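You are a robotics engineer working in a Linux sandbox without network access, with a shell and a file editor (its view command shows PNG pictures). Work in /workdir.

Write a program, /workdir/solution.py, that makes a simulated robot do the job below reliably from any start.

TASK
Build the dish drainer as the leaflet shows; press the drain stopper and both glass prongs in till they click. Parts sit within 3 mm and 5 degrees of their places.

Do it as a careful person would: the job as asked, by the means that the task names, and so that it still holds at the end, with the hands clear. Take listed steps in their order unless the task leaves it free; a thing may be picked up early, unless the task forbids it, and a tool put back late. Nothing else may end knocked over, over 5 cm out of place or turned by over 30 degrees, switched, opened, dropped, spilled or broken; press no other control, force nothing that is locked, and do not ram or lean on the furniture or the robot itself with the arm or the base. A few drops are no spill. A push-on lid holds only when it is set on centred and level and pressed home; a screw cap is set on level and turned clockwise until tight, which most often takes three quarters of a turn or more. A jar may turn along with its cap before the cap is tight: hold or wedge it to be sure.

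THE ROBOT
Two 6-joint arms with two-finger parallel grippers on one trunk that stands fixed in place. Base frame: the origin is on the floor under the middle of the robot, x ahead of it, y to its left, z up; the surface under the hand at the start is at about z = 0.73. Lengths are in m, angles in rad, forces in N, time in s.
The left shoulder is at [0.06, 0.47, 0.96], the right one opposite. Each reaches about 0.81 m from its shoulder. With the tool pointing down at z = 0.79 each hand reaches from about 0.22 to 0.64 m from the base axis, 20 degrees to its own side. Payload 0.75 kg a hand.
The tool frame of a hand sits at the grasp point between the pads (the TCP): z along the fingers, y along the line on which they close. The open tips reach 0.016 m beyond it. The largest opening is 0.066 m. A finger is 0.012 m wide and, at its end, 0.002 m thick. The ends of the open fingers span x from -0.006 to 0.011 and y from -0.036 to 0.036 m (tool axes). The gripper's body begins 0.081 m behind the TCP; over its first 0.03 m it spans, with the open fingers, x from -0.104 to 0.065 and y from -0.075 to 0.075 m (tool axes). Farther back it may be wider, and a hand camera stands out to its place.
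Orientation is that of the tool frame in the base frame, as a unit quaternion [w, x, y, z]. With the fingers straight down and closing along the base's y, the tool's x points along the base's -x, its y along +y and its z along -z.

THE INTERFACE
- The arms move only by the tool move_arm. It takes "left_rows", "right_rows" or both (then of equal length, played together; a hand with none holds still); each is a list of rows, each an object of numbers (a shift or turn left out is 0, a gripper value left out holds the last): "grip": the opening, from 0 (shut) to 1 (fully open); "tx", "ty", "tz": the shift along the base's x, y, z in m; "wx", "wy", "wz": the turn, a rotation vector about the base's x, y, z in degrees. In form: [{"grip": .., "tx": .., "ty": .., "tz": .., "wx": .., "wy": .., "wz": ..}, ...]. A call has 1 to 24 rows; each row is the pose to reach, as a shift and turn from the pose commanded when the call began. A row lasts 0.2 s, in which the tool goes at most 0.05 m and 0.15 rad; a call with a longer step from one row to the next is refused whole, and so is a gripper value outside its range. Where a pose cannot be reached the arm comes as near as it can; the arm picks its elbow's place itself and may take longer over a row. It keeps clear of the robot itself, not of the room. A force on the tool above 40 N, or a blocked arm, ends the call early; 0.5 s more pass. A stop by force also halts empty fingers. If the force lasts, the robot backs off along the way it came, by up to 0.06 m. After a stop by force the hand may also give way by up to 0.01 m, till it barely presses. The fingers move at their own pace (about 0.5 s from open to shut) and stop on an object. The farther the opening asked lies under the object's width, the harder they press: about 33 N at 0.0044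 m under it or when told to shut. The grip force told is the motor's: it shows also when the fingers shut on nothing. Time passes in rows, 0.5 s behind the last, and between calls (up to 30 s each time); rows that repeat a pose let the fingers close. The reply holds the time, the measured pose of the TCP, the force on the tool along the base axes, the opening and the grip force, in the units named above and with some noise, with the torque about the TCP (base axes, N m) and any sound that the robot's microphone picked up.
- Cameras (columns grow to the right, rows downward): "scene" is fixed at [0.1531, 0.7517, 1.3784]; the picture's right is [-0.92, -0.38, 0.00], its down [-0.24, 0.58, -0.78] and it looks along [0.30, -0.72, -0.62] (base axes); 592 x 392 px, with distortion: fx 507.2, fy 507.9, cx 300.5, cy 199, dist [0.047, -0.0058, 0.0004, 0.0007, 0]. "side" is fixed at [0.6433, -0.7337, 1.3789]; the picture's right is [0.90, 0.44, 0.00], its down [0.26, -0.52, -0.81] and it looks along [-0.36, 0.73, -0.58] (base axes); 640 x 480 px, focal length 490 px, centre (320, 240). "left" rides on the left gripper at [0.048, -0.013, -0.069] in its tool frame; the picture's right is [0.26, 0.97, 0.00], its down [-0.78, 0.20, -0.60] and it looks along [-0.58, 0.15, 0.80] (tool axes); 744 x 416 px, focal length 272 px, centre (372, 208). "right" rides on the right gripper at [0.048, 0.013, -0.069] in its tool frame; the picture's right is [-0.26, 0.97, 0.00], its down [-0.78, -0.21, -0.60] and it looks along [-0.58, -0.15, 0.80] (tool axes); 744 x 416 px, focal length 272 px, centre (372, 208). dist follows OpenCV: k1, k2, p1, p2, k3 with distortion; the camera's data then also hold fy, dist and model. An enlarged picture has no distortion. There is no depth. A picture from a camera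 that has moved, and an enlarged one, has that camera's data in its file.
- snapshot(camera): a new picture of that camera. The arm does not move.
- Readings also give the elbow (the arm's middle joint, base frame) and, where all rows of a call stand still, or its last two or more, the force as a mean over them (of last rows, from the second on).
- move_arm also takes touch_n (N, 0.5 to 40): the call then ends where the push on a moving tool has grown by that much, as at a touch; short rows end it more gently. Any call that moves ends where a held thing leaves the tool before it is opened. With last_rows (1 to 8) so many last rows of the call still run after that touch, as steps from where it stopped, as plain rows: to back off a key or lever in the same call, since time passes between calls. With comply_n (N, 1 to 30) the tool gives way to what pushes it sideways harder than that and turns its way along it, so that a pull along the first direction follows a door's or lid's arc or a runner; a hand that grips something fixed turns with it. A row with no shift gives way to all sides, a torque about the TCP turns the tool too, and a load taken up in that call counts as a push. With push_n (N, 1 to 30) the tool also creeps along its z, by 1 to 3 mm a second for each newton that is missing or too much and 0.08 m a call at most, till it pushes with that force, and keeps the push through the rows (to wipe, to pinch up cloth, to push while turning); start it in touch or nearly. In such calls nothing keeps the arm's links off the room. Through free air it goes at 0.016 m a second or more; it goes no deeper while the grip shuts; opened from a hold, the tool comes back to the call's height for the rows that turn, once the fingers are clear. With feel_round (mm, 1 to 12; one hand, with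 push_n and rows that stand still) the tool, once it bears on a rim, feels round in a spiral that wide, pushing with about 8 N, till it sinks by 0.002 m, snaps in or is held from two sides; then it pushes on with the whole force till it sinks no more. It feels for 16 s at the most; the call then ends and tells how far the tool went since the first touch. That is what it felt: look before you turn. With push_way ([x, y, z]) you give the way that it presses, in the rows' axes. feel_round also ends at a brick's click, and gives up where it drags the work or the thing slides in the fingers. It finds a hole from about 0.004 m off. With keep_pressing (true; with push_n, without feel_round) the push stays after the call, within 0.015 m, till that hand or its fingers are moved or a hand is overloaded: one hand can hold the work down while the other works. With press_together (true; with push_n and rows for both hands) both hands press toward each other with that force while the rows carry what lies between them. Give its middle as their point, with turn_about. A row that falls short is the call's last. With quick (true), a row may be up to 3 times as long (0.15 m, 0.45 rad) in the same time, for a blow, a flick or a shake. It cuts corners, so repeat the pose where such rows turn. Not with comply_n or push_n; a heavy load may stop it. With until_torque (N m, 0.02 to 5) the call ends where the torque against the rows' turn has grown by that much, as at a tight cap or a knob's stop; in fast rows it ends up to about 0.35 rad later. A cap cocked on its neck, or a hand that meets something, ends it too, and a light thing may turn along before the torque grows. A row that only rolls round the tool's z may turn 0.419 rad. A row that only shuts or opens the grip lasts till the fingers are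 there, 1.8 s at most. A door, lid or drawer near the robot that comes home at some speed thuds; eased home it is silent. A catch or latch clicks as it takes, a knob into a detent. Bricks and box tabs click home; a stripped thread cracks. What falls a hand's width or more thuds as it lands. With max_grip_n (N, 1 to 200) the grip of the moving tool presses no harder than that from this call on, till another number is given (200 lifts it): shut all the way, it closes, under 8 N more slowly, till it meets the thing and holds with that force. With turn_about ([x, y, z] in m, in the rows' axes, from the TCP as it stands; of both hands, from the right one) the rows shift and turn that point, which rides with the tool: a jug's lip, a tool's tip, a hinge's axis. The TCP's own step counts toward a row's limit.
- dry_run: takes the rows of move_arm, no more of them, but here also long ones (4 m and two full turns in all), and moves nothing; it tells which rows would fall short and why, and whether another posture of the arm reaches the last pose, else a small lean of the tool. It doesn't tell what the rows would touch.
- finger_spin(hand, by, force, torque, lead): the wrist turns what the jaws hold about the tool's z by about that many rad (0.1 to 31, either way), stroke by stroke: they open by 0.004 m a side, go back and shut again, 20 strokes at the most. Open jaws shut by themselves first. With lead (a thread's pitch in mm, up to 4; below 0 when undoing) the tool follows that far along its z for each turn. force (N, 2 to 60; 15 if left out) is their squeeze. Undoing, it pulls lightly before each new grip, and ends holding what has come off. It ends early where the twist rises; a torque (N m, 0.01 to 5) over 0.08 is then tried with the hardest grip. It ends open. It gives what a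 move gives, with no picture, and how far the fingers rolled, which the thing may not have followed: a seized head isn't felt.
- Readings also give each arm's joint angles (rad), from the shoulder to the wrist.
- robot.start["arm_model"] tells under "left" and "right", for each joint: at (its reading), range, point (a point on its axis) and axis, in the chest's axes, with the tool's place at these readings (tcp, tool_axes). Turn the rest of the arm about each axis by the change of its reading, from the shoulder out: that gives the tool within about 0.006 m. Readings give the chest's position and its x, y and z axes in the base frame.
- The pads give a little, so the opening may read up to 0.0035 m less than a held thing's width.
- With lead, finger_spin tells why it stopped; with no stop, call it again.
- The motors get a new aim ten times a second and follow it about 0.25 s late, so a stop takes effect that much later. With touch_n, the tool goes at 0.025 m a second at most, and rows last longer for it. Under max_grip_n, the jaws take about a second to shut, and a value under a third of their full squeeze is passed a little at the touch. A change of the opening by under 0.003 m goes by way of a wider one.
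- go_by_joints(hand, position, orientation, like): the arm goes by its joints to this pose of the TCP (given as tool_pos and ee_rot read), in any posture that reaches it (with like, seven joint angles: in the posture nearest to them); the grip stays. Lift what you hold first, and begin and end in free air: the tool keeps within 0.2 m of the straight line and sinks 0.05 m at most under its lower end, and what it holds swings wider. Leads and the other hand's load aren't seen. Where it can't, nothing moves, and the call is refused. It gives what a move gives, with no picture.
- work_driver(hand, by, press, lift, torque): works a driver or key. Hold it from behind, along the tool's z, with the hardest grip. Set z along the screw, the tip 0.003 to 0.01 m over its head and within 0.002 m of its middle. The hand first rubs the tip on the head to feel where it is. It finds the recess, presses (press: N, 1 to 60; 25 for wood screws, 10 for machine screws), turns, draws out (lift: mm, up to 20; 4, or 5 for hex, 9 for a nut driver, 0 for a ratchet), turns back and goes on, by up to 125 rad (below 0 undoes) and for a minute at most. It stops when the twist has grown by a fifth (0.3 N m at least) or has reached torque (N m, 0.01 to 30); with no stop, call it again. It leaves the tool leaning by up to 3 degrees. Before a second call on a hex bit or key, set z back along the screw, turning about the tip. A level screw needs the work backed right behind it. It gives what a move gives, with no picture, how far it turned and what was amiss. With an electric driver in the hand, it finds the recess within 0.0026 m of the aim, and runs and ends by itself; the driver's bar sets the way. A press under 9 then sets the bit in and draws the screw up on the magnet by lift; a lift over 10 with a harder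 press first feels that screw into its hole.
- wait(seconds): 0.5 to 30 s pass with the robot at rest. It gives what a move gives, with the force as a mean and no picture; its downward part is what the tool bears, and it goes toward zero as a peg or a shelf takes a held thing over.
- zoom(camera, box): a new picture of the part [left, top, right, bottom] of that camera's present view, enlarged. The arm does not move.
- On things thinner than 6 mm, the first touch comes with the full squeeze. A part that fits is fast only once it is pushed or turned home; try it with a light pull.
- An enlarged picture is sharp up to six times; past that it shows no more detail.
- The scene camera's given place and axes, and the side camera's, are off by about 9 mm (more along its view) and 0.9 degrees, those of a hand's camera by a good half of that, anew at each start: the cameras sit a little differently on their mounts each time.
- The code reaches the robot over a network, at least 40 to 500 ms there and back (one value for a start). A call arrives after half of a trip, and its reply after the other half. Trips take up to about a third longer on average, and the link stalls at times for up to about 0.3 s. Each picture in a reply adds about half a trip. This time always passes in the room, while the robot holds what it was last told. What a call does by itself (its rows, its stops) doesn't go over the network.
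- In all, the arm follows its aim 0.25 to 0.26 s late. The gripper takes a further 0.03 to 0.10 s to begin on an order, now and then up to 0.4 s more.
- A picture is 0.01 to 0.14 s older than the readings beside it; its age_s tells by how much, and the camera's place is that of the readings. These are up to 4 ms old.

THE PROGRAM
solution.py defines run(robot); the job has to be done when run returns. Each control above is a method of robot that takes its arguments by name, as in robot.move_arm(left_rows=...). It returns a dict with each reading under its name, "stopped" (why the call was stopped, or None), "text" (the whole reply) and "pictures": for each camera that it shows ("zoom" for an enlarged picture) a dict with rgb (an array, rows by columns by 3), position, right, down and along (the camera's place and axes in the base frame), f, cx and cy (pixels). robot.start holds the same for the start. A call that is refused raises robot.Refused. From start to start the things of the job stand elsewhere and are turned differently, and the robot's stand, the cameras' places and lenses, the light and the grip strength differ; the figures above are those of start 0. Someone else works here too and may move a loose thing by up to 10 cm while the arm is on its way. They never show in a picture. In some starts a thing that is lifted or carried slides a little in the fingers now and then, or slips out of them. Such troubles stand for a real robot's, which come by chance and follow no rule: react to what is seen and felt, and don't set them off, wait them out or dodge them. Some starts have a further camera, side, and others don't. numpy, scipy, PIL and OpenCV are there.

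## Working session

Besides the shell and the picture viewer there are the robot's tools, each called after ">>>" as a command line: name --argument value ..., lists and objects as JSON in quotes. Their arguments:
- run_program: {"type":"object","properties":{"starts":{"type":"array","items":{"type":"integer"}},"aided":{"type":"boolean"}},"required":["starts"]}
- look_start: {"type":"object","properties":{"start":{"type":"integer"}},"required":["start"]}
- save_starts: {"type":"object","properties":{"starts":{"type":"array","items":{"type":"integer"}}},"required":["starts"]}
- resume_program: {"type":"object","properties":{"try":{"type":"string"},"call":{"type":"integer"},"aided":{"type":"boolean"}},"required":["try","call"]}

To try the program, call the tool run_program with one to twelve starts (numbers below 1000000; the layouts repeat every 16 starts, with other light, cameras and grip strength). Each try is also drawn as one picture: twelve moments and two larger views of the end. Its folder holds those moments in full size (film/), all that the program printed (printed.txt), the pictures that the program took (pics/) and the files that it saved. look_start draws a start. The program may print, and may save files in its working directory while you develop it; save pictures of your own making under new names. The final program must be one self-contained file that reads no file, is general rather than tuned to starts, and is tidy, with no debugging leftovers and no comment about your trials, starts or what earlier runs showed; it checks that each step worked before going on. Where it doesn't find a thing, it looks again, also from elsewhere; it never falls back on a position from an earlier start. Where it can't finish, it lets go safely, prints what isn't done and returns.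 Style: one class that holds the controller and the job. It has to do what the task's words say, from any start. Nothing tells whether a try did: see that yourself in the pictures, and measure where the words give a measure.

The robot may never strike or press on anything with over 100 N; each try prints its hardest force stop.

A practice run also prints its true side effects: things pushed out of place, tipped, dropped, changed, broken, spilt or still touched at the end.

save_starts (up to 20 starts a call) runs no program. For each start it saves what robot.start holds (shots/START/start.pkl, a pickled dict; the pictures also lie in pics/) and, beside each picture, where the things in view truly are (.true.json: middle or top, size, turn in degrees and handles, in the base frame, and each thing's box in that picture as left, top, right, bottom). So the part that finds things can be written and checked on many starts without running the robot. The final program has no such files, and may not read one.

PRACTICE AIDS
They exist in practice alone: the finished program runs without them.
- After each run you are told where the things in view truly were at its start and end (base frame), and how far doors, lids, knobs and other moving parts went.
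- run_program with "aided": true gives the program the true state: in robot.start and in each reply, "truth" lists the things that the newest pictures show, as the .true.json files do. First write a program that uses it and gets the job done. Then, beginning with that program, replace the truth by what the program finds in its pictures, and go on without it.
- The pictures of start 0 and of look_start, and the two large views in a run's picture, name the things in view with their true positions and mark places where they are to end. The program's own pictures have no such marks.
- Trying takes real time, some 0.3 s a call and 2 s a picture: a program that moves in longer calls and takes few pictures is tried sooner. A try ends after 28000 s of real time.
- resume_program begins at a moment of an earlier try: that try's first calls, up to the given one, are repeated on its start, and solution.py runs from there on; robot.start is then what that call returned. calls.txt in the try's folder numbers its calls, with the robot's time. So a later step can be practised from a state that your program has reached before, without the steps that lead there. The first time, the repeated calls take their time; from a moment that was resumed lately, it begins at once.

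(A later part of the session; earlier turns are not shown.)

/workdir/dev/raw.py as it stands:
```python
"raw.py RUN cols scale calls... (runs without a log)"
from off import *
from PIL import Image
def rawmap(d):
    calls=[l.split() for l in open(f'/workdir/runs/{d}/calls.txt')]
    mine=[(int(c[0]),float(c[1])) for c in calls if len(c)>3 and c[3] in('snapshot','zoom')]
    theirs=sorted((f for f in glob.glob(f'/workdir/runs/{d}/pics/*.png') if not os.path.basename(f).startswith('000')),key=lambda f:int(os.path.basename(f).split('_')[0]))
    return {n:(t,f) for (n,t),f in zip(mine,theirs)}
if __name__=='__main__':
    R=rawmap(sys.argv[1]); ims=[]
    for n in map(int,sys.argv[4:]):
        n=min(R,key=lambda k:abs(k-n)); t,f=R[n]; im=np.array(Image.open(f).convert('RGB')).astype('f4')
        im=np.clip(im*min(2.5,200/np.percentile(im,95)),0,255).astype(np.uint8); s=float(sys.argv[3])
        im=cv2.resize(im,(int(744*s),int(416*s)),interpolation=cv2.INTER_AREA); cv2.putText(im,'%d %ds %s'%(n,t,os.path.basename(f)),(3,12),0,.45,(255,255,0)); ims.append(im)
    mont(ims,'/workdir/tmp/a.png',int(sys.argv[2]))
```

View /workdir/runs/040_start415/film.png

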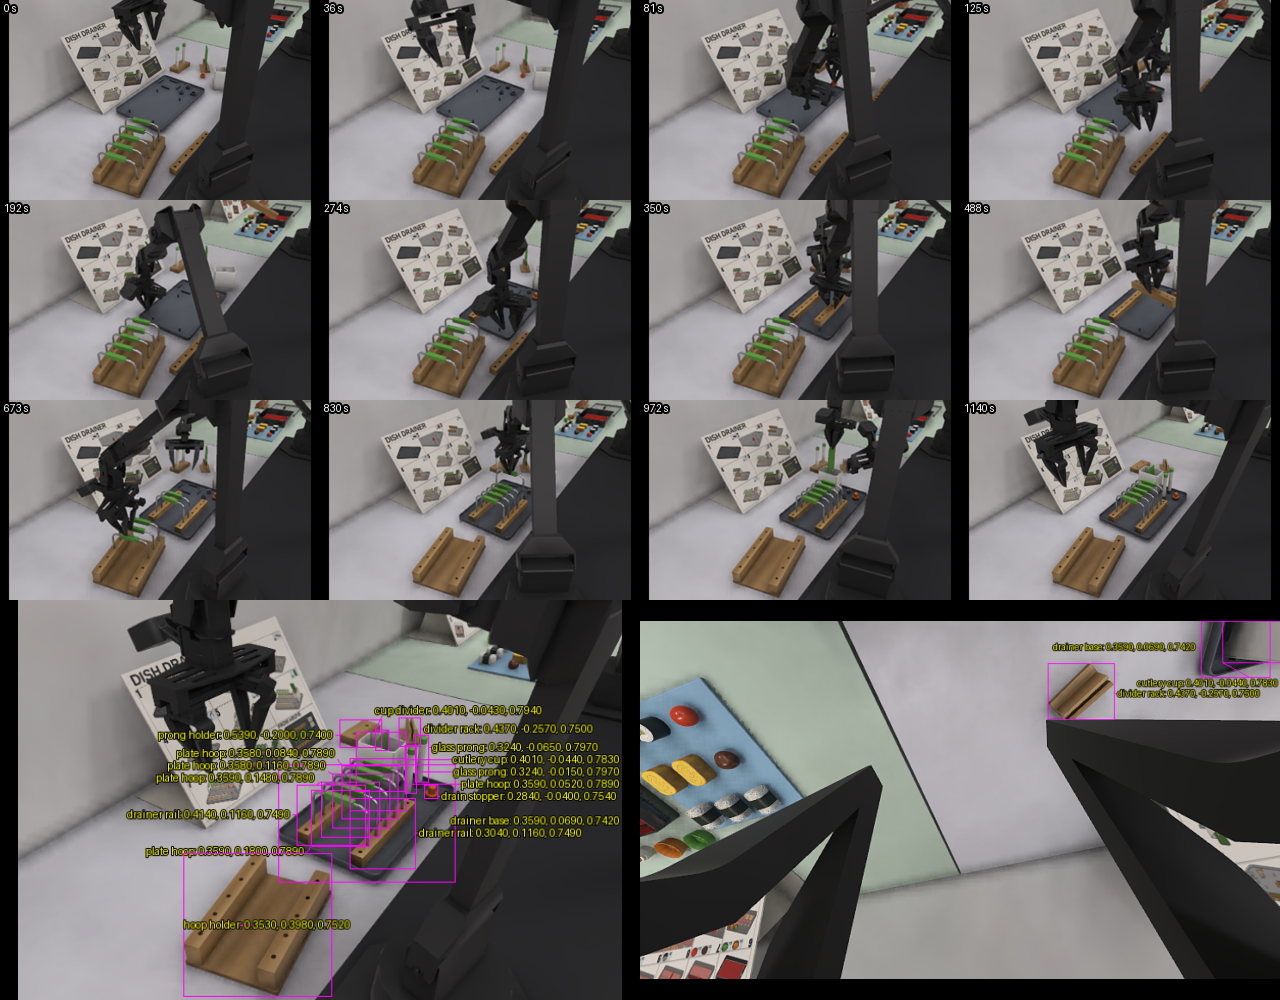

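```bash
cd /workdir/dev; python3 raw.py 040_start415 2 1 171 177 178 182 183 186 187 192
```

```text
(no output)
```

View /workdir/tmp/a.png

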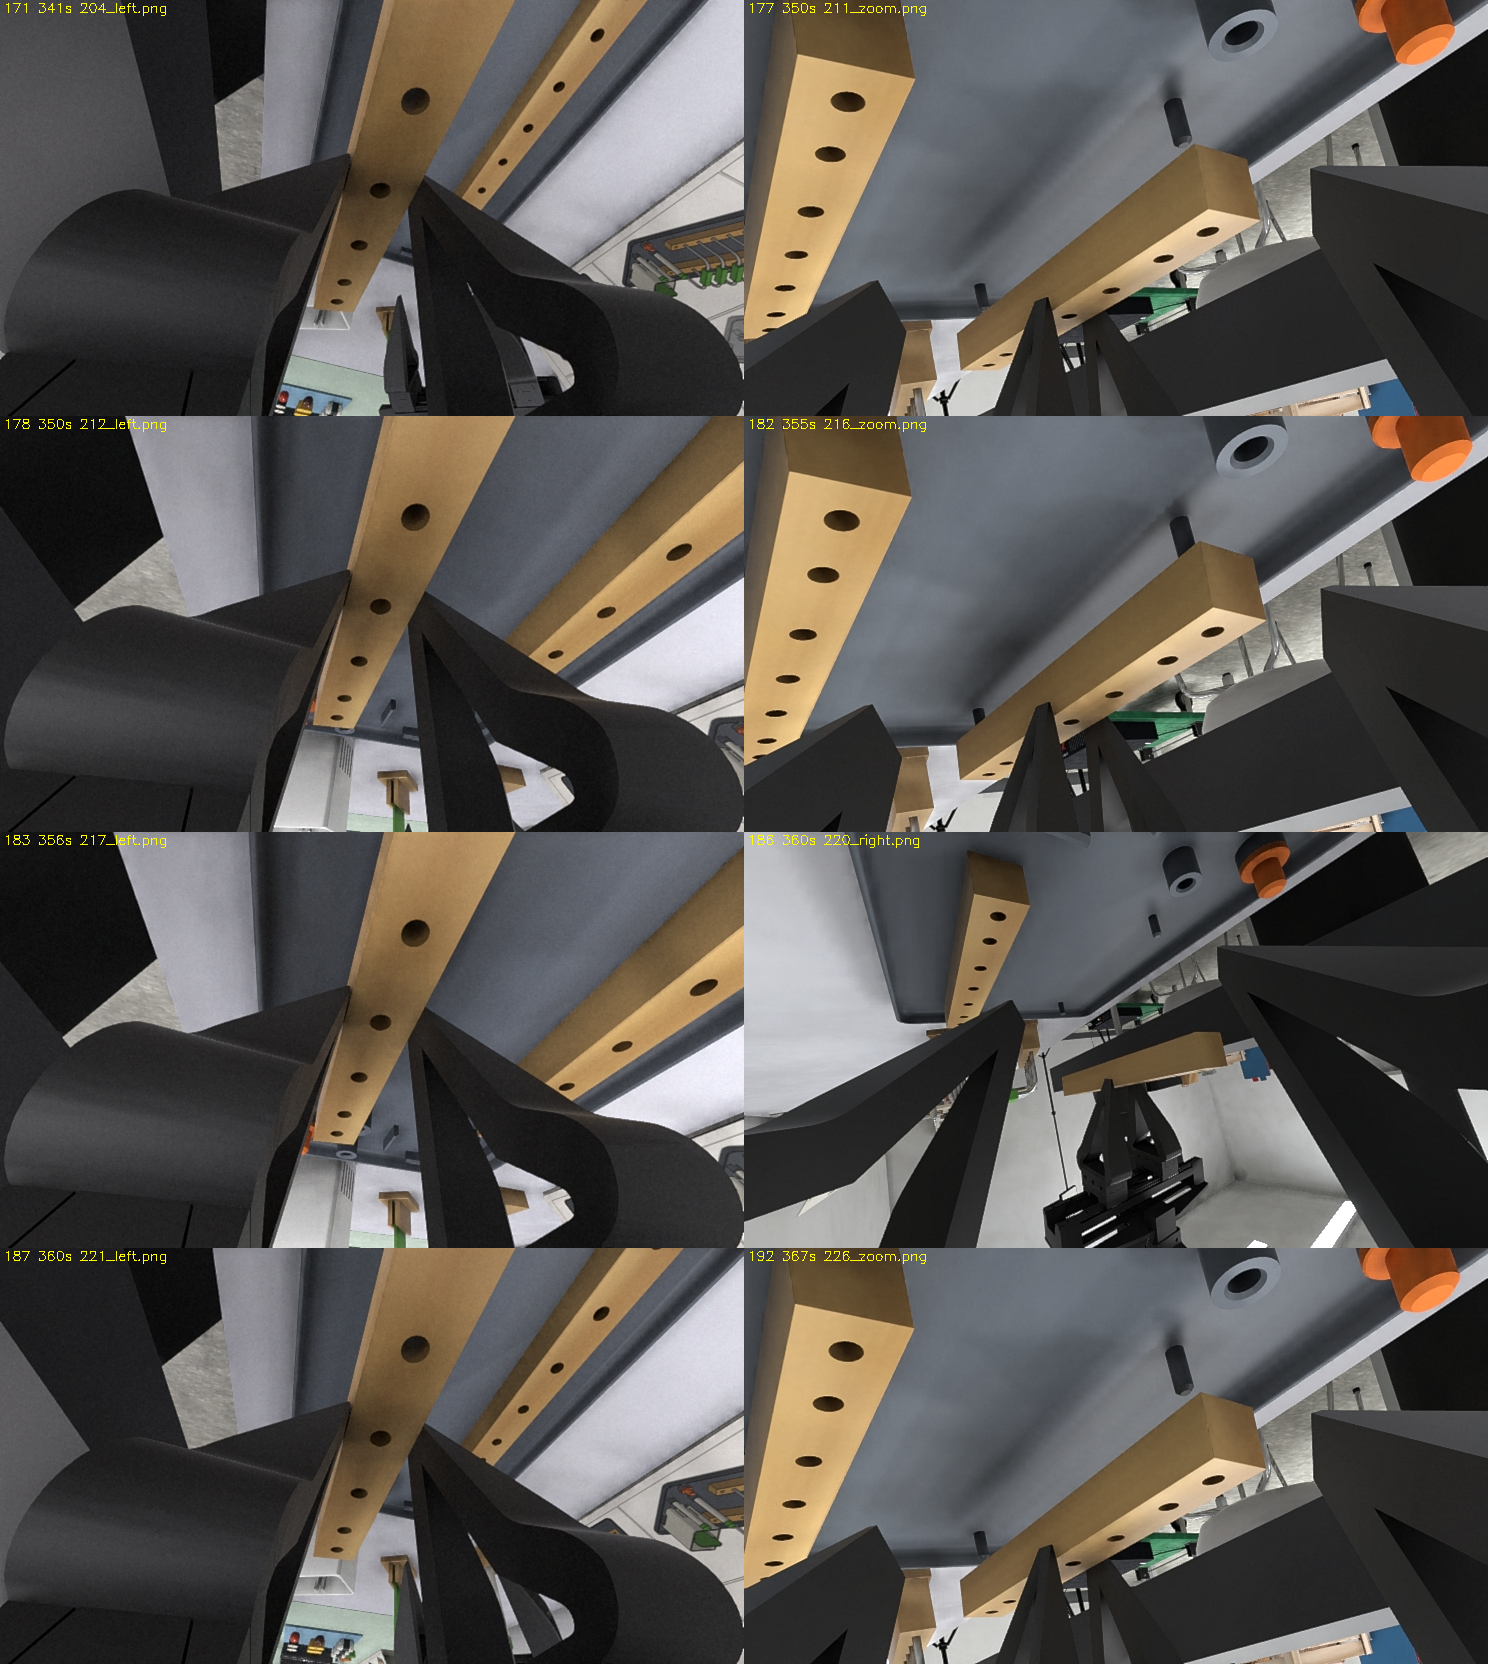

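```bash
cd /workdir; cat src/b_vis.py; sed -n '/def new_view/,/def trial/p' src/c_est.py
```

```text
# ---------------------------------------------------------------- pictures

def camera_pose(picture):
    u, _, v = np.linalg.svd(np.array([picture['right'], picture['down'], picture['along']]).T)
    return frame(picture['position'], u @ v)


def project(view, X):
    return view.centre + view.f * X[..., :2] / np.maximum(X[..., 2:], 1e-4)


def pixel_of(view, X):
    """Rows and columns of points in camera axes, held to the picture's border."""
    uv = np.clip(project(view, X) + 0.5, 0, view.size - 1).astype(int)
    return uv[..., 1], uv[..., 0]


def outside(V, low, high):
    """One bit for each side of a viewing pyramid that a point lies beyond."""
    return np.c_[V[:, :2] < low * V[:, 2:], V[:, :2] > high * V[:, 2:]] @ [1, 2, 4, 8]


def facing(view, scene, up, uv):
    """The scene's faces that turn toward the camera near the pixels uv, with their expected colours."""
    low, high = (uv.min(0) - 8 - view.centre) / view.f, (uv.max(0) + 8 - view.centre) / view.f
    corners, colours = [np.zeros((0, 3, 3))], []
    for model, M in scene:
        if np.bitwise_and.reduce(outside(carry(M, model.corners), low, high)):
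            continue
        V, N = carry(M, model.V), model.N @ M[:3, :3].T
        keep = ((N * V[model.F[:, 0]]).sum(1) < 0) & (np.bitwise_and.reduce(outside(V, low, high)[model.F], 1) == 0)
        colour = model.colour[keep]
        colour[:, :3] *= 0.62 + 0.38 * np.maximum(N[keep] @ up, -0.3)[:, None]
        corners.append(V[model.F[keep]])
        colours.append(colour)
    tri = np.concatenate(corners)
    planes = np.cross(tri, np.roll(tri, -1, 1))
    pixels, behind = project(view, tri), (tri[:, :, 2] < MM).any(1)[:, None]
    return Record(planes=planes, volume=(planes[:, 0] * tri[:, 2]).sum(1), colour=np.vstack(colours + [PAINT['table']]),
                  low=np.where(behind, -1e4, pixels.min(1)).T.astype('f4', order='C'),
                  high=np.where(behind, 1e4, pixels.max(1)).T.astype('f4', order='C'))


def cast(view, faces, uv):
    """Expected colour and depth at the pixels uv."""
    u, v = uv.T.astype('f4')[:, :, None]
    i, j = np.nonzero((u >= faces.low[0]) & (u <= faces.high[0]) & (v >= faces.low[1]) & (v <= faces.high[1]))
    rays = np.c_[(uv - view.centre) / view.f, np.ones(len(uv))]
    sides = np.einsum('ikj,ij->ik', faces.planes[j], rays[i])
    hit = (sides <= 0).all(1)
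    i, j = i[hit], j[hit]
    z = faces.volume[j] / np.minimum(sides[hit].sum(1), -1e-18)
    order = np.argsort(-z)
    face, depth = np.full(len(uv), -1), np.full(len(uv), 9.0)
    face[i[order]], depth[i[order]] = j[order], z[order]
    return faces.colour[face], depth


def contour(view, model, M, scene, up, aside=1.5, most=450):
    """Visible edge points of a model at pose M in camera axes, or None where too few show."""
    V = carry(M, model.V)
    front = (((model.N @ M[:3, :3].T) * V[model.F[:, 0]]).sum(1) < 0)[model.pairs]
    code = outside(V, -view.centre / view.f, (view.size - view.centre) / view.f)[model.edges]
    edges = model.edges[((front[:, 0] != front[:, 1]) | (model.sharp & front[:, 0])) & (code[:, 0] & code[:, 1] == 0)]
    A, D = V[edges[:, 0]], V[edges[:, 1]] - V[edges[:, 0]]
    length = np.r_[0, np.cumsum(view.f * norm(np.cross(D, A)) / norm(A + D / 2) ** 2)]
    s = np.arange(1, length[-1], np.clip(length[-1] / 300, 1.5, 4))
    k = np.searchsorted(length, s) - 1
    X, D = A[k] + ((s - length[k]) / np.diff(length)[k])[:, None] * D[k], D[k]
    uv = project(view, X)
    keep = np.flatnonzero((X[:, 2] > 0.01) & (uv > 3).all(1) & (uv < view.size - 4).all(1))
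    if len(keep) < 12:
        return None
    keep = keep[np.linspace(0, len(keep) - 1, min(most, len(keep))).astype(int)]
    faces = facing(view, scene, up, uv[keep])
    keep = keep[cast(view, faces, uv[keep])[1] > X[keep, 2] - 0.6 * MM]
    X, uv, normal = X[keep], uv[keep], np.cross(X[keep], D[keep])[:, :2]
    normal /= norm(normal)[:, None]
    a, b = cast(view, faces, uv + aside * normal)[0], cast(view, faces, uv - aside * normal)[0]
    contrast = np.log((a[:, :3] + 10) / (b[:, :3] + 10))
    light = contrast.mean(1, keepdims=True)
    either = (a[:, 3] != b[:, 3]) & (np.abs(light[:, 0]) < 0.5) & (norm(contrast - light) < 0.2)
    keep = either | (norm(contrast) > 0.12)
    if keep.sum() < 12:
        return None
    # Shadows make slight steps in brightness unreliable, so a change of hue counts in their stead.
    doubt = np.clip(3 * norm(contrast - light), 0, 0.6)[:, None]
    tint = np.where(either[:, None], 1.0, light - np.clip(light, -doubt, doubt) + 4 * (contrast - light))
    tint *= (1 + 0.7 * doubt) / np.maximum(norm(tint), 1e-9)[:, None]
    X, normal = X[keep], normal[keep]
    slope = np.c_[normal, -(normal * X[:, :2]).sum(1) / X[:, 2]] * (view.f / X[:, 2:]) @ M[:3, :3]
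    return Record(uv=uv[keep], normal=normal, tint=tint[keep], either=either[keep], depth=X[:, 2],
                  J=np.c_[slope, np.cross(carry(inverse(M), X), slope)])


def edges_across(view, points, reach):
    """Offsets and merits of the strongest edges of the expected colouring across each contour point."""
    pitch = max(1.0, reach / 18)
    image = view.image if pitch < 1.3 else cv2.GaussianBlur(view.image, (0, 0), 0.45 * pitch)
    s = np.arange(-int(reach / pitch) - 3, int(reach / pitch) + 4) * pitch
    line = points.uv[:, None] + s[:, None] * points.normal[:, None]
    along = (points.normal[:, ::-1] * [pitch, -pitch])[:, None]
    P = np.mean([cv2.remap(image, (line + k * along).astype('f4'), None, cv2.INTER_LINEAR,
                           borderMode=cv2.BORDER_REPLICATE) for k in (-1.5, 0, 1.5)], 0)
    G = P[:, 3:-1] - P[:, 1:-3] + 0.4 * (P[:, 4:] - P[:, :-4])
    R = (G / ((P[:, 4:] + P[:, :-4]) / 2 + 10) * points.tint[:, None]).sum(2)
    R[points.either] = np.abs(R[points.either])
    tops = np.where((R[:, 1:-1] >= R[:, :-2]) & (R[:, 1:-1] > R[:, 2:]), R[:, 1:-1], 0)
    i, j = np.arange(len(R))[:, None], np.argsort(-tops, 1)[:, :4]
    before, peak, after = ((G[i, j + k] * G[i, j + 1]).sum(2) for k in range(3))
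    fine = np.clip(0.5 * (after - before) / np.maximum(2 * peak - before - after, 1e-3), -1, 1)
    height = np.maximum(tops[i, j], 0)
    merit = height ** 2 / (height ** 2 + 0.13 ** 2) * np.sqrt(height / (height[:, :1] + 1e-6))
    return s[j + 3] + fine * pitch, merit


def match(offsets, merit, expected, width):
    """For each contour point, the edge offset near the expected one and the trust in it."""
    share = merit * np.exp(-0.5 * ((offsets - expected[:, None]) / width[:, None]) ** 2)
    total = share.sum(1) + 1e-9
    return (share * offsets).sum(1) / total, (share * merit).sum(1) / (total + 0.1)


# The paints that show in each layer of colour_layers.
LAYERS = [['wood'], ['green'], ['orange'], ['tray', 'floor', 'inner'], ['rim']]
CELL = 0.004
GRID = np.stack(np.meshgrid(np.arange(0.12, 0.85, CELL), np.arange(-0.68, 0.68, CELL), indexing='ij'), -1)


def colour_layers(view, hidden):
    """How far each pixel is wooden, green, orange, dark, or on a thin bright line, and if it shows."""
    L = np.log(cv2.GaussianBlur(view.image, (0, 0), 0.8) + 6)
    shown = L[~hidden][::7]
    grey = shown[np.ptp(shown, axis=1) < 0.4]
    grey = grey if len(grey) > 100 else shown
    L = L - np.median(grey[grey.mean(1) >= np.percentile(grey.mean(1), 60)], 0)
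    red, yellow = L[..., 0] - L[..., 1], L[..., 1] - L[..., 2]
    ridge = cv2.morphologyEx(L.mean(2), cv2.MORPH_TOPHAT, np.ones((7, 7)))

    def above(value, low, high):
        return np.clip((value - low) / (high - low), 0, 1)

    layers = [above(yellow, 0.15, 0.28) * above(red, 0.03, 0.12) * above(-red, -0.52, -0.42),
              above(yellow, 0.2, 0.4) * above(-red, 0.15, 0.3),
              above(yellow, 0.2, 0.4) * above(red, 0.42, 0.55),
              above(-L.mean(2), 0.1, 0.6) * above(-yellow, -0.3, -0.18),
              cv2.dilate(above(ridge, 0.06, 0.2) * above(L.mean(2), -0.4, -0.2), np.ones((3, 3))), np.ones_like(red)]
    return (np.stack(layers, -1) * ~hidden[..., None]).astype('f4')


def edge_layers(view):
    """How much more of an edge each pixel has than its surroundings, for eight directions across the edge."""
    L = np.log(cv2.GaussianBlur(view.image, (0, 0), 0.8) + 10)
    gradient = cv2.Sobel(L, -1, 1, 0) + 1j * cv2.Sobel(L, -1, 0, 1)
    layers = []
    for angle in np.arange(8) * np.pi / 8:
        g = gradient * np.exp(-1j * angle)
        height = np.maximum(np.abs(g.real) - 1.5 * np.abs(g.imag), 0).max(2).astype('f4')
        edge = cv2.dilate(height ** 2 / (height ** 2 + 0.2 ** 2), np.ones((2, 2)))
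        layers.append(cv2.GaussianBlur(edge, (0, 0), 1.2) - 0.7 * cv2.blur(edge, (31, 31)))
    return np.stack(layers, -1)


def likeness(view, clues, outline, poses):
    """A quick score for many poses in camera axes: edges under the outline, and the colour under its painted points."""
    X, R = carry(poses, outline.points), poses[:, :3, :3]
    offset = np.einsum('nij,ni->nj', R, poses[:, :3, 3])
    one, two = (offset @ N.T + (N * outline.points).sum(1) < 0 for N in outline.normals)
    shows = (one != two) | (outline.sharp & one)
    across = np.cross(X, outline.directions @ np.swapaxes(R, 1, 2))
    direction = np.round(np.arctan2(across[..., 1], across[..., 0]) * 8 / np.pi).astype(int) % 8
    v, u = pixel_of(view, X)
    edges = (clues[v, u, direction] * shows).sum(1) / (shows.sum(1) + 1)
    return 2 * edges + clues[v, u, 8][:, outline.painted].mean(1)


def footprint_score(layer, triangles):
    """At each cell, how well a layer fills the triangles' outline and leaves a band round it empty."""
    reach = int(np.abs(triangles).max() / CELL) + 6
    inside = np.zeros((2 * reach + 1,) * 2, np.uint8)
    for corners in np.round((triangles[..., ::-1] / CELL + reach) * 16).astype(np.int32):
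        cv2.fillConvexPoly(inside, corners, 1, shift=4)
    band = cv2.dilate(inside, np.ones((9, 9))) - cv2.dilate(inside, np.ones((3, 3)))
    kernel = (inside / inside.sum() - band / band.sum()).astype('f4')
    return cv2.filter2D(layer, -1, kernel, borderType=cv2.BORDER_CONSTANT)


    def new_view(self, arm, picture, blur=1.0):
        slot = self.view_slots.pop(0)
        self.view_slots.append(slot)
        self.loosen(slot, blur * np.r_[[0.15 * MM] * 3, [0.05 * DEG] * 3], keep=0)
        q = {a.name: a.q for a in self.arms}
        q[arm.name] = joints_for(arm.shoulder, camera_pose(picture) @ inverse(arm.camera.rel))
        fingers = Record(kind='fingers', mesh=finger_mesh(arm.opening), parent=arm, rel=np.eye(4), slot=None)
        return Record(arm=arm, slot=slot, q=q, camera=arm.camera, fingers=fingers,
                      image=picture['rgb'].astype('f4'), size=np.array(picture['rgb'].shape[1::-1]), f=picture['f'],
                      centre=np.array([picture['cx'], picture['cy']]) - 0.5, layers=None)

    def snapshot(self, arm, blur=1.0):
        return self.new_view(arm, self.robot.snapshot(camera=arm.name)['pictures'][arm.name], blur)

    def close_up(self, arm, points):
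        """An enlarged picture that takes in the given points."""
        lens = self.robot.start['pictures'][arm.name]
        X = carry(inverse(self.pose(arm.camera)), points)
        uv = project(Record(f=lens['f'], centre=np.array([lens['cx'], lens['cy']])), X)
        size = np.array(lens['rgb'].shape[1::-1])
        half = size * np.clip(((np.ptp(uv, axis=0) + 16) / size).max(), 0.2, 1) / 2
        if half[0] > 0.42 * size[0]:
            return self.snapshot(arm)
        middle = np.clip((uv.min(0) + uv.max(0)) / 2, half, size - half)
        box = [int(v) for v in np.r_[middle - half, middle + half]]
        return self.new_view(arm, self.robot.zoom(camera=arm.name, box=box)['pictures']['zoom'])

    def scene(self, view):
        """All models with their poses in a view's camera axes, and the way up in those axes."""
        W = inverse(self.pose(view.camera, view))
        scene = [(t.mesh, W @ self.pose(t, view)) for t in self.located() + [view.fingers]]
        far = self.other(view.arm)
        if far.held:
            scene.append((finger_mesh(far.opening), W @ self.pose(far)))
        return scene, W[:3, 2]

    def fit(self, view, thing):
        """Fits a thing's edges in a view and, if enough of them are there, tells the filter.

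        Returns the share of the edge points that were found, and their number.
        """
        prior, support, count, shrink = self.x.copy(), 0.0, 0, 1.0
        for _ in range(4):
            (C, Gc), (T, G) = self.chain(view.camera, view), self.chain(thing, view)
            H = adjoint(inverse(T)) @ (G - Gc)
            S = H @ self.P @ H.T + 1e-12 * np.eye(6)
            points = contour(view, thing.mesh, inverse(C) @ T, *self.scene(view))
            if points is None:
                self.x = prior
                return 0.0, count
            J, mean, stiffness = points.J, H @ (prior - self.x), np.linalg.inv(S)
            spread = np.minimum(np.sqrt(((J @ S) * J).sum(1)), 30) * shrink
            noise = np.hypot(0.6, 0.12 * MM * view.f / points.depth)
            offsets, merit = edges_across(view, points, 4 + 3 * np.percentile(spread, 80))
            step = np.zeros(6)
            if shrink == 1 and spread.mean() > 1.5:
                step = self.best_guess(J, S, offsets, merit, np.hypot(0.3 * spread, 1))
            for scale in (0.6, 0.45, 0.3, 0.2, 0.15, 0.1, 0.07):
                width = np.hypot(scale * spread, 1.2 * noise)
                found, trust = match(offsets, merit, J @ step, width)
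                weight = trust / width ** 2 * min(0.3, 50 / len(J))
                information = (J.T * weight) @ J
                step = np.linalg.solve(information + stiffness, J.T @ (weight * found) + stiffness @ mean)
            gain = self.P @ H.T @ stiffness
            self.x = prior + gain @ (step - mean)
            support, count = np.average(trust, weights=np.where(points.either, 0.3, 1)), len(J)
            if spread.mean() < 2.5 and np.abs(J @ step).mean() < 1.5:
                break
            shrink *= 0.3
        if support < 0.45:
            self.x = prior
        else:
            self.P = self.P - gain @ (S - np.linalg.inv(information + stiffness)) @ gain.T
            self.P = (self.P + self.P.T) / 2
        return support, count

    def best_guess(self, J, S, offsets, merit, width):
        """Of many likely small motions of a model, the one that lays most of its contour on edges."""
        few = slice(None, None, max(1, len(J) // 70))
        root = np.linalg.cholesky(S)
        draws = np.vstack([np.zeros(6), 1.2 * self.random.normal(size=(max(700, int(400 * width.mean())), 6))])
        for _ in range(3):
            miss = (offsets[few] - (draws @ (J[few] @ root).T)[:, :, None]) / width[few, None]
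            score = (merit[few] / (1 + 0.5 * miss ** 2)).max(2).mean(1) - 0.002 * (draws ** 2).sum(1)
            best = draws[np.argsort(-score)[:8]]
            draws = np.vstack([best, np.repeat(best, 30, 0) + 0.3 * self.random.normal(size=(240, 6))])
        return root @ best[0]

    def fit_all(self, views, things):
        """Fits things in views; returns the share of all their edge points that were found."""
        for thing in things:
            # A hoop may tip in its holes at any time.
            if thing.kind == 'hoop' and thing is not self.root(thing):
                self.loosen(slice(thing.slot.start + 4, thing.slot.start + 5), [2 * DEG], keep=0)
        results = np.reshape([self.fit(view, thing) for thing in things for view in views], (-1, 2))
        return results.prod(1).sum() / max(results[:, 1].sum(), 25)

    def calibrate(self, view):
        """Finds how a camera sits on its hand from the outline of the open fingers."""
        # A haze over the picture hides the faint edges within that outline.
        hazy, slot, outcomes = Record(**dict(vars(view), image=view.image + 150)), view.camera.slot, []
        for guess in product((-4, 4), (-4, 4), (-14, -5, 5, 14)):
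            self.loosen(slot, self.MOUNT_SD, keep=0)
            self.x[slot][:3] = np.multiply(guess, MM)
            outcomes.append((self.fit(hazy, view.fingers)[0], self.x.copy(), self.P.copy()))
        _, self.x, self.P = max(outcomes, key=lambda outcome: outcome[0])

    def covered(self, view, things, margin):
        """The pixels on some things or within a margin of them."""
        W, mask = inverse(self.pose(view.camera, view)), np.zeros(view.image.shape[:2], np.uint8)
        for thing in things:
            corners = carry(W @ self.pose(thing, view), thing.mesh.V)[thing.mesh.F]
            for triangle in project(view, corners[corners[..., 2].max(1) > 0]):
                cv2.fillConvexPoly(mask, np.clip(triangle, -5000, 5000).astype(np.int32), 1)
        return cv2.dilate(mask, np.ones((2 * margin + 1,) * 2)) > 0

    def layers_of(self, view):
        if view.layers is None:
            view.layers = colour_layers(view, self.covered(view, [view.fingers], 4))
        return view.layers

    def layers_at(self, views, height):
        """The views' colour layers laid on a level plane."""
        total = 0
        for view in views:
            X = carry(inverse(self.pose(view.camera, view)), np.dstack([GRID, np.full(GRID.shape[:2], TABLE + height)]))
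            total = total + cv2.remap(self.layers_of(view), project(view, X).astype('f4'), None, cv2.INTER_LINEAR)
        return total[..., :-1] / np.maximum(total[..., -1:], 0.7)

    def open_cells(self, near):
        """The cells to search: those near a point, if one is given, but for the ones under the leaflet."""
        cells = np.ones(GRID.shape[:2], bool) if near is None else norm(GRID - near[:2]) < 0.16
        if self.first_place is not None:
            cells &= np.abs(GRID - self.first_place[:2, 3] - [0.35, 0]).max(2) > 0.21
        return cells

    def candidates(self, thing, views, near, on=None):
        """Poses on the table or on another thing, best first, at which the colours suit a standing thing."""
        height = 2 * on.mesh.half[2] if on else 0
        self.put(thing, self.table, flat(z=height), np.zeros(6))
        patches = {}
        for member in self.family(thing):
            corners = carry(inverse(self.pose(self.table)) @ self.pose(member), member.mesh.V)[member.mesh.F]
            for index, paints in enumerate(LAYERS):
                if set(paints) & set(member.mesh.paint):
                    patches.setdefault(index, []).extend(corners[np.isin(member.mesh.paint, paints)])
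        thing.parent = None
        yaws = np.arange(0, 360, 5 if thing.mesh.half.max() > 0.06 else 12) * DEG
        scores = np.ones((len(yaws),) + GRID.shape[:2], 'f4')
        for index, patch in patches.items():
            patch = np.array(patch)
            layer = self.layers_at(views, patch[..., 2].max() - 5 * MM)[..., index].copy()
            area = np.cross(patch[:, 1] - patch[:, 0], patch[:, 2] - patch[:, 0])[:, 2]
            patch = patch[area > 0.02 * area.max()]
            for k, yaw in enumerate(yaws):
                scores[k] *= 0.1 + np.maximum(footprint_score(layer, carry(flat(yaw=yaw), patch)[..., :2]), 0)
        best = scores.max(0) ** (1 / len(patches)) - 0.1
        best[~self.open_cells(near) | (GRID[..., 0] < NEAREST_EDGE + thing.mesh.half[:2].min())] = 0
        for T, half in [self.box(known) for known in self.located() if known.parent is self.table and known is not on]:
            best[box_distance(np.dstack([GRID, np.full(best.shape, T[2, 3])]), (T, half)) < 8 * MM] = 0
        found = []
        while len(found) < 4 and best.max() > max(0.08, 0.5 * found[0][0] if found else 0):
            cell = np.unravel_index(best.argmax(), best.shape)
            found.append((best[cell], flat(*GRID[cell], height, yaws[scores[(slice(None), *cell)].argmax()])))
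            best[norm(GRID - GRID[cell]) < 0.7 * thing.mesh.half.max() + 0.01] = 0
        return found

    def trial(self, thing, views, parent, rel, sd, score=0.0):
```

```bash
cd /workdir; ./mk.sh; cp solution.py tmp/sol_041.py; sed -n '1,/def new_view/p' src/c_est.py; cat src/d_move.py
```

```text
class DrainerBuilder:
    """The controller of both arms and the job."""

    # Standard deviations: joint zeros and sag; what they leave unexplained at a posture; camera mount.
    JOINT_SD = np.r_[np.array([0.9, 0.8, 1, 2.2, 2, 2.5]) * DEG, 0.03, 0.05, 0.15, 0.15]
    DRIFT_SD = np.r_[[1.2 * MM] * 3, [0.3 * DEG] * 3]
    MOUNT_SD = np.r_[3.5 * MM, 3.5 * MM, 7 * MM, [0.4 * DEG] * 3]
    # A seat that costs more than EASY calls for a slide of the base; beyond HOPELESS, a hold is of no use.
    EASY = 1.3
    HOPELESS = 9
    # So many steps may pass without another part going in; a stop by force uses up so many more of them.
    PATIENCE = 24
    BUMP = 4
    # A seat is granted so many slides and fillings.
    SLIDES = 2
    FILLS = 3
    REVIEWS = 9
    RIM_OPENING = 0.016

    def __init__(self, robot):
        self.robot = robot
        self.random = np.random.default_rng(0)
        self.meshes = all_meshes()
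        self.x, self.P = np.zeros(0), np.zeros((0, 0))
        self.view_slots = [self.new_slot(np.zeros(6)) for _ in range(16)]
        self.table = Record(kind='table', parent=None, rel=flat(z=TABLE), slot=self.new_slot([0, 0, 2 * MM, 0, 0, 0]))
        self.things = []
        self.fixtures = [TABLE_BOX, TRUNK_BOX]
        self.base = self.new_thing('base')
        for kind in ('hoop holder', 'prong holder', 'divider rack', 'rail', 'rail', 'stopper', 'cup'):
            self.new_thing(kind)
        self.first_place = None
        self.seats = seats_on(self.base, STEPS)
        self.holds = {kind: all_holds(kind, self.meshes[kind]) for kind in HOLDS}
        self.in_the_way = None
        self.heard = ''
        self.reviews, self.finished = 0, False
        self.arms = [self.new_arm('left', 1), self.new_arm('right', -1)]
        self.take_readings(robot.start)
        for arm in self.arms:
            arm.command = arm.q.copy()
            arm.camera = Record(kind='camera', parent=arm, slot=self.new_slot(self.MOUNT_SD),
                                rel=inverse(arm.read) @ camera_pose(robot.start['pictures'][arm.name]))

    # ------------------------------------------------------------ what is where

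    def new_slot(self, sd):
        """Adds unknowns to the filter."""
        slot = slice(len(self.x), len(self.x) + len(sd))
        self.x, self.P = np.pad(self.x, (0, len(sd))), np.pad(self.P, (0, len(sd)))
        self.loosen(slot, sd)
        return slot

    def loosen(self, slot, sd, keep=1.0, about=None):
        """Keeps a share of what the filter knows in a slot and adds new uncertainty, given in the axes about."""
        spread = np.diag(sd) if about is None else adjoint(about) * sd
        self.x[slot] *= keep
        self.P[slot] *= keep
        self.P[:, slot] *= keep
        self.P[slot, slot] += spread @ spread.T

    def new_arm(self, name, side):
        shoulder = np.add(self.robot.start['arm_model'][name]['point'][1], self.robot.start['chest position'])
        return Record(kind='arm', name=name, side=side, shoulder=shoulder, q=None, lead=np.zeros(6),
                      held=None, tool=None, failed=[],
                      joint_slot=self.new_slot(self.JOINT_SD), drift_slot=self.new_slot(self.DRIFT_SD))

    def new_thing(self, kind, home=None):
        thing = Record(kind=kind, mesh=self.meshes[kind], parent=None, rel=np.eye(4), slot=self.new_slot(np.zeros(6)),
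                       stocked=bool(home), home=home, seat=None, lost_at=None, handled=False, tries=0)
        self.things.append(thing)
        for place in seats_on(thing, STOCK.get(kind, [])):
            along = 3 * MM if place.kind == 'divider' else MM
            self.put(self.new_thing(place.kind, place), thing, place.rel, [along, MM, 0.5 * MM] + [DEG] * 3)
        return thing

    def other(self, arm):
        return self.arms[arm is self.arms[0]]

    def free_arms(self):
        return [arm for arm in self.arms if not arm.held]

    def is_held(self, thing):
        return any(arm.held is thing for arm in self.arms)

    def take_readings(self, reply):
        for arm in self.arms:
            w, *xyz = reply[arm.name + '_ee_rot']
            arm.read = frame(reply[arm.name + '_tool_pos'], Rotation.from_quat([*xyz, w]).as_matrix())
            arm.opening = reply[arm.name + '_grip_width']
            q = joints_for(arm.shoulder, arm.read)
            if arm.q is not None:
                keep = np.exp(-norm((q - arm.q) * [1, 1, 1, 0.5, 0.5, 0.3]) / 1.5)
                self.loosen(arm.drift_slot, self.DRIFT_SD * np.sqrt(1 - keep ** 2), keep)
            arm.q = q
        self.heard += str(reply.get('heard', ''))

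    def tool_chain(self, arm, q):
        """The true tool pose at the joint readings q, and how it moves with the filter's unknowns."""
        T, axes, places = forward(arm.shoulder, q)
        weight_at = (T[:3, 3] + places[3]) / 2
        torque = (axes * np.cross(weight_at - places, [0, 0, -1])).sum(1)
        bending = np.c_[np.eye(6), np.diag(torque)[:, 1:5]]
        G = np.zeros((6, len(self.x)))
        G[:, arm.joint_slot] = np.c_[np.cross(places, axes), axes].T @ bending
        T = forward(arm.shoulder, q + bending @ self.x[arm.joint_slot])[0]
        return self.link(T, G, arm.drift_slot)

    def link(self, T, G, slot):
        T = T @ frame(self.x[slot][:3], rot(self.x[slot][3:]))
        G[:, slot] = adjoint(T)
        return T, G

    def chain(self, body, view=None):
        """Pose of a thing or a tool (as it was in a view), and how it moves with the filter's unknowns."""
        if body is None:
            return np.eye(4), np.zeros((6, len(self.x)))
        if body.kind == 'arm':
            T, G = self.tool_chain(body, view.q[body.name] if view else body.q)
            return self.link(T, G, view.slot) if view and body is view.arm else (T, G)
        T, G = self.chain(body.parent, view)
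        return self.link(T @ body.rel, G, body.slot) if body.slot else (T @ body.rel, G)

    def pose(self, body, view=None):
        return self.chain(body, view)[0]

    def put(self, thing, parent, rel, sd):
        """Gives a thing a new place, forgetting the old one."""
        thing.parent, thing.rel = parent, rel
        self.loosen(thing.slot, sd, keep=0)

    def hand_over(self, thing, parent, sd):
        """Lets a thing ride on another body from now on, staying where it is."""
        (T, G), (Tp, Gp) = self.chain(thing), self.chain(parent)
        A = np.eye(len(self.x))
        A[thing.slot] = adjoint(inverse(T)) @ (G - Gp)
        self.P = A @ self.P @ A.T
        self.x[thing.slot] = 0
        thing.parent, thing.rel = parent, inverse(Tp) @ T
        self.loosen(thing.slot, sd)

    def slide_sd(self, T, shift, turn):
        """Uncertainty, in its own axes, of a thing that can slide and spin on a level surface."""
        up = np.abs(T[2, :3])
        return np.r_[0.05 * MM + shift * np.sqrt(np.maximum(1 - up ** 2, 0)), 0.02 * DEG + turn * up]

    def family(self, thing):
        return [thing] + [t for child in self.things if child.parent is thing for t in self.family(child)]

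    def root(self, thing):
        return self.root(thing.parent) if any(thing.parent is t for t in self.things) else thing

    def located(self):
        roots = [t for t in self.things if t.parent and t.parent.kind in ('table', 'arm')]
        return [t for root in roots for t in self.family(root)]

    # ------------------------------------------------------------ seeing

    def new_view(self, arm, picture, blur=1.0):
    # ------------------------------------------------------------ moving

    def joints_to(self, arm, T):
        """The joint readings at which the tool truly has the pose T, or comes nearest to it."""
        q = joints_for(arm.shoulder, T)
        for _ in range(3):
            read = T @ inverse(self.tool_chain(arm, q)[0]) @ forward(arm.shoulder, q)[0]
            q = joints_for(arm.shoulder, drawn_in(arm.shoulder, read, REACH))
        q[4] = min(q[4], WRIST_BEND)
        return q

    def play(self, arm, commands, opening):
        """Plays up to 24 joint commands as rows. Returns what went amiss, and raises where a held part is gone."""
        grip = {} if opening is None else {'grip': float(np.clip(opening / OPENING, 0, 1))}
        origin = forward(arm.shoulder, arm.command)[0]
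        steps = [gap(origin, forward(arm.shoulder, q)[0]) / [1, 1, 1, DEG, DEG, DEG] for q in commands]
        rows = [dict(zip(('tx', 'ty', 'tz', 'wx', 'wy', 'wz'), step.tolist()), **grip) for step in steps]
        try:
            reply = self.robot.move_arm(**{arm.name + '_rows': rows})
        except self.robot.Refused as refusal:
            return str(refusal)
        self.take_readings(reply)
        arm.command = commands[-1]
        trouble = reply['stopped'] or next((key for key in reply if 'out of reach' in key), '')
        if trouble:
            arm.command, arm.lead = arm.q, np.zeros(6)
        for hand in self.arms:
            if hand.held and (hand.opening < MM or 'left the tool' in trouble and hand is arm):
                kind = hand.held.kind
                self.lose(hand.held)
                raise RuntimeError('the %s slipped out of the fingers' % kind)
        return trouble

    def send(self, arm, commands, opening):
        """Plays any number of joint commands, with more rows where they lie far apart. Raises where they fall short."""
        dense = [arm.command]
        for q in commands:
            step = gap(forward(arm.shoulder, dense[-1])[0], forward(arm.shoulder, q)[0])
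            dense.extend(np.linspace(dense[-1], q, 2 + int(max(norm(step[:3]) / 0.045, norm(step[3:]) / 0.14)))[1:])
        for first in range(1, len(dense), 24):
            trouble = self.play(arm, dense[first:first + 24], opening)
            if trouble:
                raise RuntimeError(trouble)

    def follow(self, arm, waypoints, pace=0.035, opening=None, push=None):
        """Moves through joint waypoints at a pace per row, leading each joint by its friction.

        With push, the hand may touch something, and ends up pressing down with about that many newtons.
        """
        Q = np.array([arm.q, *waypoints])
        poses = [forward(arm.shoulder, q)[0] for q in Q]
        steps = np.array([gap(a, b) for a, b in zip(poses, poses[1:])])
        lengths = np.max([norm(steps[:, :3]), 0.28 * norm(steps[:, 3:]), 0.15 * np.abs(np.diff(Q, axis=0)).max(1)], 0)
        clock = np.r_[0, np.cumsum(lengths / pace + 1e-9)]
        ticks = np.linspace(0, clock[-1], 2 + int(clock[-1]))
        path = np.array([np.interp(ticks, clock, joint) for joint in Q.T]).T
        commands = []
        for q, change in zip(path, np.diff(path, axis=0, append=path[-1:])):
            arm.lead = np.clip(arm.lead + 10 * change, -FRICTION_LAG, FRICTION_LAG)
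            commands.append(q + arm.lead)
        if push:
            point = self.pose(arm.held or arm)[:3, 3]
            commands = list(commands - push * SOFTNESS * jacobian(arm.shoulder, arm.q, point)[2])
        far = int(lengths.sum() > 0.02)
        self.send(arm, commands + commands[-1:] * far, opening)
        if push is None:
            arm.command = arm.command + (1 if far else 0.6) * (arm.q + arm.lead - arm.command)

    def straight(self, arm, start, goal):
        step = gap(start, goal)
        shares = np.linspace(0, 1, 2 + int(norm(step[:3]) / 0.012))[1:]
        return [self.joints_to(arm, moved(start, share * step)) for share in shares]

    def line(self, arm, goal, pace=0.02, opening=None, push=None):
        self.follow(arm, self.straight(arm, self.pose(arm), goal), pace, opening, push)

    def steer(self, arm, goal, slack=0.8 * DEG, push=None):
        """A small, exact move. Shoulder and elbow stick, so they are not reversed for a slight tilt."""
        step = self.joints_to(arm, goal) - arm.q
        J = jacobian(arm.shoulder, arm.q, self.pose(arm.held or arm)[:3, 3])
        weights, wanted, free = np.array([1, 1, 0.3, 0.03, 0.03, 0.1]), J @ step, np.ones(6)
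        for joint in (2, 1):
            if step[joint] * arm.lead[joint] <= 0:
                fewer = free * (np.arange(6) != joint)
                trial = np.linalg.lstsq(weights[:, None] * J * fewer, weights * wanted, rcond=1e-9)[0]
                miss = J @ trial - wanted
                if norm(miss[3:]) < slack and abs(miss[2]) < 1.5 * MM:
                    step, free = trial, fewer
        self.follow(arm, [arm.q + step], 0.006, push=push)

    def relax(self, arm):
        """Takes all load off the joints, so that the hand stays put when it lets go."""
        arm.lead = np.zeros(6)
        self.play(arm, np.linspace(arm.command, arm.q, 3)[1:], None)

    def set_grip(self, arm, opening):
        """Works the fingers, once more if a stop may have halted them."""
        if self.play(arm, [arm.command], opening):
            self.play(arm, [arm.command], opening)

    # ------------------------------------------------------------ keeping clear

    def balls(self, arm, q):
        """Balls in the base frame that cover an arm's hand, its forearm and what it holds."""
        T, _, places = forward(arm.shoulder, q)
        hand = self.carried_balls(arm)
        return np.vstack([np.c_[carry(T, hand[:, :3]), hand[:, 3]],
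                          np.c_[np.linspace(places[2], places[3], 7), np.full(7, 0.045)]])

    def carried_balls(self, arm):
        balls = hand_balls(arm.opening, arm.side)
        if arm.held:
            corners = carry(self.in_hand(arm), arm.held.mesh.corners)
            balls = np.vstack([balls, np.c_[corners, np.full(8, 3 * MM)]])
        return balls

    def in_hand(self, arm):
        return inverse(self.pose(arm)) @ self.pose(arm.held)

    def solids(self, thing):
        """Boxes that cover a thing."""
        return boxes_on(self.pose(thing), BOXES[thing.kind]) if thing.kind in BOXES else [self.box(thing)]

    def obstacles(self, but=()):
        standing = [t for t in self.located() if not self.is_held(t) and not any(t is b for b in but)]
        return self.fixtures + [box for thing in standing for box in self.solids(thing)]

    def trunk_for(self, arm, T):
        """The robot keeps its commands clear of its trunk: the box that this amounts to for a tool near T."""
        q = self.joints_to(arm, T)
        command = forward(arm.shoulder, q + FRICTION_LAG)[0]
        return self.tool_chain(arm, q)[0] @ inverse(command) @ TRUNK_BOX[0], TRUNK_BOX[1]

    def crowding(self, poses, balls, boxes, margin):
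        """A cost for tool poses at which the hand's balls come near to boxes."""
        centres = carry(poses, balls[..., :3])
        room = np.min([box_distance(centres, box) for box in boxes], 0) - balls[..., 3]
        return tightness(room, margin).max(-1)

    def elbow_room(self, arm, waypoints, posture=None):
        """The least distance on a way to the other arm, as it stands or in another posture."""
        far = self.balls(self.other(arm), self.other(arm).q if posture is None else posture)
        near = np.vstack([self.balls(arm, q) for q in waypoints])
        return (cdist(near[:, :3], far[:, :3]) - near[:, 3:] - far[:, 3]).min()

    def route(self, arm, goal, descend=True):
        """Joint waypoints to a pose, or to a place over it. Long ways lead over the top of everything."""
        start, balls, boxes = self.pose(arm), self.carried_balls(arm), self.obstacles()
        levels = [0.15, 0.2, 0.29] + [0, 0.1] * bool(norm((goal - start)[:2, 3]) < 0.1)
        options = []
        for level in TABLE + np.array(levels):
            up, over = (raised(T, max(level - (carry(T, balls[:, :3])[:, 2] - balls[:, 3]).min(), 0))
                        for T in (start, goal))
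            up, over = (drawn_in(arm.shoulder, high, max(0.565, norm(wrist_of(low) - arm.shoulder)))
                        for high, low in ((up, start), (over, goal)))
            across = np.linspace(self.joints_to(arm, up), self.joints_to(arm, over), 16)
            poses = np.array([self.tool_chain(arm, q)[0] for q in across])
            options.append((self.crowding(poses, balls, boxes, 0.03).max() + 0.5 * level, level, up, over, across))
        _, _, up, over, across = min(options, key=lambda option: option[:2])
        return self.straight(arm, start, up) + list(across[1:]) + self.straight(arm, over, goal if descend else over)

    def travel(self, arm, goal, opening=None, descend=True):
        """Goes to a pose, after parking the other arm if that is in the way or would be hemmed in."""
        other, way = self.other(arm), self.route(arm, goal, descend)
        if self.elbow_room(arm, way) < 0.04 or self.elbow_room(other, self.way_out(other), way[-1]) < 0.015:
            self.park(other)
            way = self.route(arm, goal, descend)
        self.follow(arm, way, 0.028 if arm.held else 0.04, opening)

    def approach(self, arm, *poses):
        """Brings the open hand to just short of the first of some poses, with the other arm clear of them all."""
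        if self.elbow_room(arm, [self.joints_to(arm, T) for T in poses]) < 0.05:
            self.park(self.other(arm))
        try:
            self.travel(arm, poses[0] @ STANDOFF, OPENING)
        except RuntimeError:
            arm.failed.append(poses[0])
            raise

    def way_out(self, arm):
        return self.route(arm, frame((0.36, 0.42 * arm.side, 1.03), attitude(0, 0)))

    def back_away(self, arm):
        """Takes a short step away from the other arm."""
        start, balls = self.pose(arm), self.carried_balls(arm)
        poses = np.array([frame(0.05 * np.divide(d, norm(d))) @ start
                          for d in product((-1, 0, 1), (-1, 0, 1), (0, 1)) if any(d)])
        room = [self.elbow_room(arm, [self.joints_to(arm, T)]) for T in poses]
        cost = self.crowding(np.array([poses, (poses + start) / 2]), balls, self.obstacles(), 0.02).sum(0)
        self.line(arm, poses[np.argmin(cost + 0.1 * strain(arm.shoulder, poses) - 20 * np.array(room))])

    def park(self, arm):
        """Takes an arm out to its own side. Where the arms hem each other in, the freer one goes first."""
        def room(arm):
            return self.elbow_room(arm, self.way_out(arm))

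        other = self.other(arm)
        if room(arm) < 0.06 and not other.held and (arm.held or room(other) > room(arm)):
            self.park(other)
        for _ in range(5):
            if arm.held or room(arm) > 0.06:
                break
            self.back_away(arm)
        if room(arm) < 0.015:
            raise RuntimeError('the arms are in the way of each other')
        self.follow(arm, self.way_out(arm))

    def go_to_any(self, arm, poses):
        """Takes the open hand to the first of some poses that it can get to past the other arm, if there is one."""
        for T in poses:
            way = self.route(arm, T)
            if self.elbow_room(arm, way) > 0.03:
                if norm(way[-1] - arm.q) > 0.08:
                    self.follow(arm, way, 0.04, OPENING)
                return True
        return False

    def watch(self, arm, points, distance, tilt, avoid=(), unlike=()):
        """Brings a free hand to where its camera has a clear sight of the points.

        It keeps away from the other arm and from that arm's postures in avoid, and from the poses in unlike.
        """
        sight = np.array([-0.37, 0.14 * arm.side, 0.92])
        distances = (0.17, 0.2, 0.24, 0.28, 0.33, 0.4, 0.5)
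        choices = np.array(list(product(range(0, 360, 15), range(-30, 50, 15), distances)))
        poses = np.array([frame(points.mean(0), attitude(h, t)) @ frame(-d * sight - arm.camera.rel[:3, 3])
                          for h, t, d in choices])
        cost = strain(arm.shoulder, poses) + np.abs(choices[:, 1] - tilt) / 50 + 8 * np.abs(choices[:, 2] - distance)
        poses, cost = poses[cost < 6], cost[cost < 6]
        if not len(poses):
            return False
        balls, other = hand_balls(OPENING, arm.side), self.other(arm)
        far = np.vstack([self.balls(other, q) for q in [other.q, *avoid]])
        cost += self.crowding(poses, balls, self.obstacles(), 0.05) ** 2
        if other.held and other.held.kind == 'divider':
            # Seen on edge, as the carrier's camera sees it too, it would not show how it hangs.
            cost += 2 * np.maximum(1 - np.abs(poses[:, :3, :3] @ sight @ self.pose(other.held)[:3, 1]) / 0.55, 0)
        eyes = (poses @ arm.camera.rel)[:, None, :3, 3]
        rays = points + np.linspace(0.06, 0.9, 22)[:, None, None, None] * (eyes - points)
        for thing in self.located():
            if not self.is_held(thing) and box_distance(points, self.box(thing)).min() > 0:
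                hidden = (box_distance(rays, self.box(thing)) < 4 * MM).any(0).mean(1)
                cost += hidden * (0.5 if thing.kind == 'hoop' else 2)
        for k in np.argsort(cost)[:150]:
            room = (norm(carry(poses[k], balls[:, :3])[:, None] - far[:, :3]) - balls[:, 3:] - far[:, 3]).min()
            blocked = (norm(rays[:, k, :, None] - far[:, :3]) < far[:, 3]).any((0, 2)).mean()
            cost[k] += 10 * max(1 - room / 0.07, 0) ** 2 + 2 * blocked - 100
        for T in unlike:
            cost += 1.5 * np.exp(-(norm(((poses - T) @ arm.camera.rel)[:, :3, 3]) / 0.08) ** 2)
        best = poses[np.argsort(cost)[:12]]
        if self.go_to_any(arm, best):
            return True
        self.park(arm)
        return self.go_to_any(arm, best)
```

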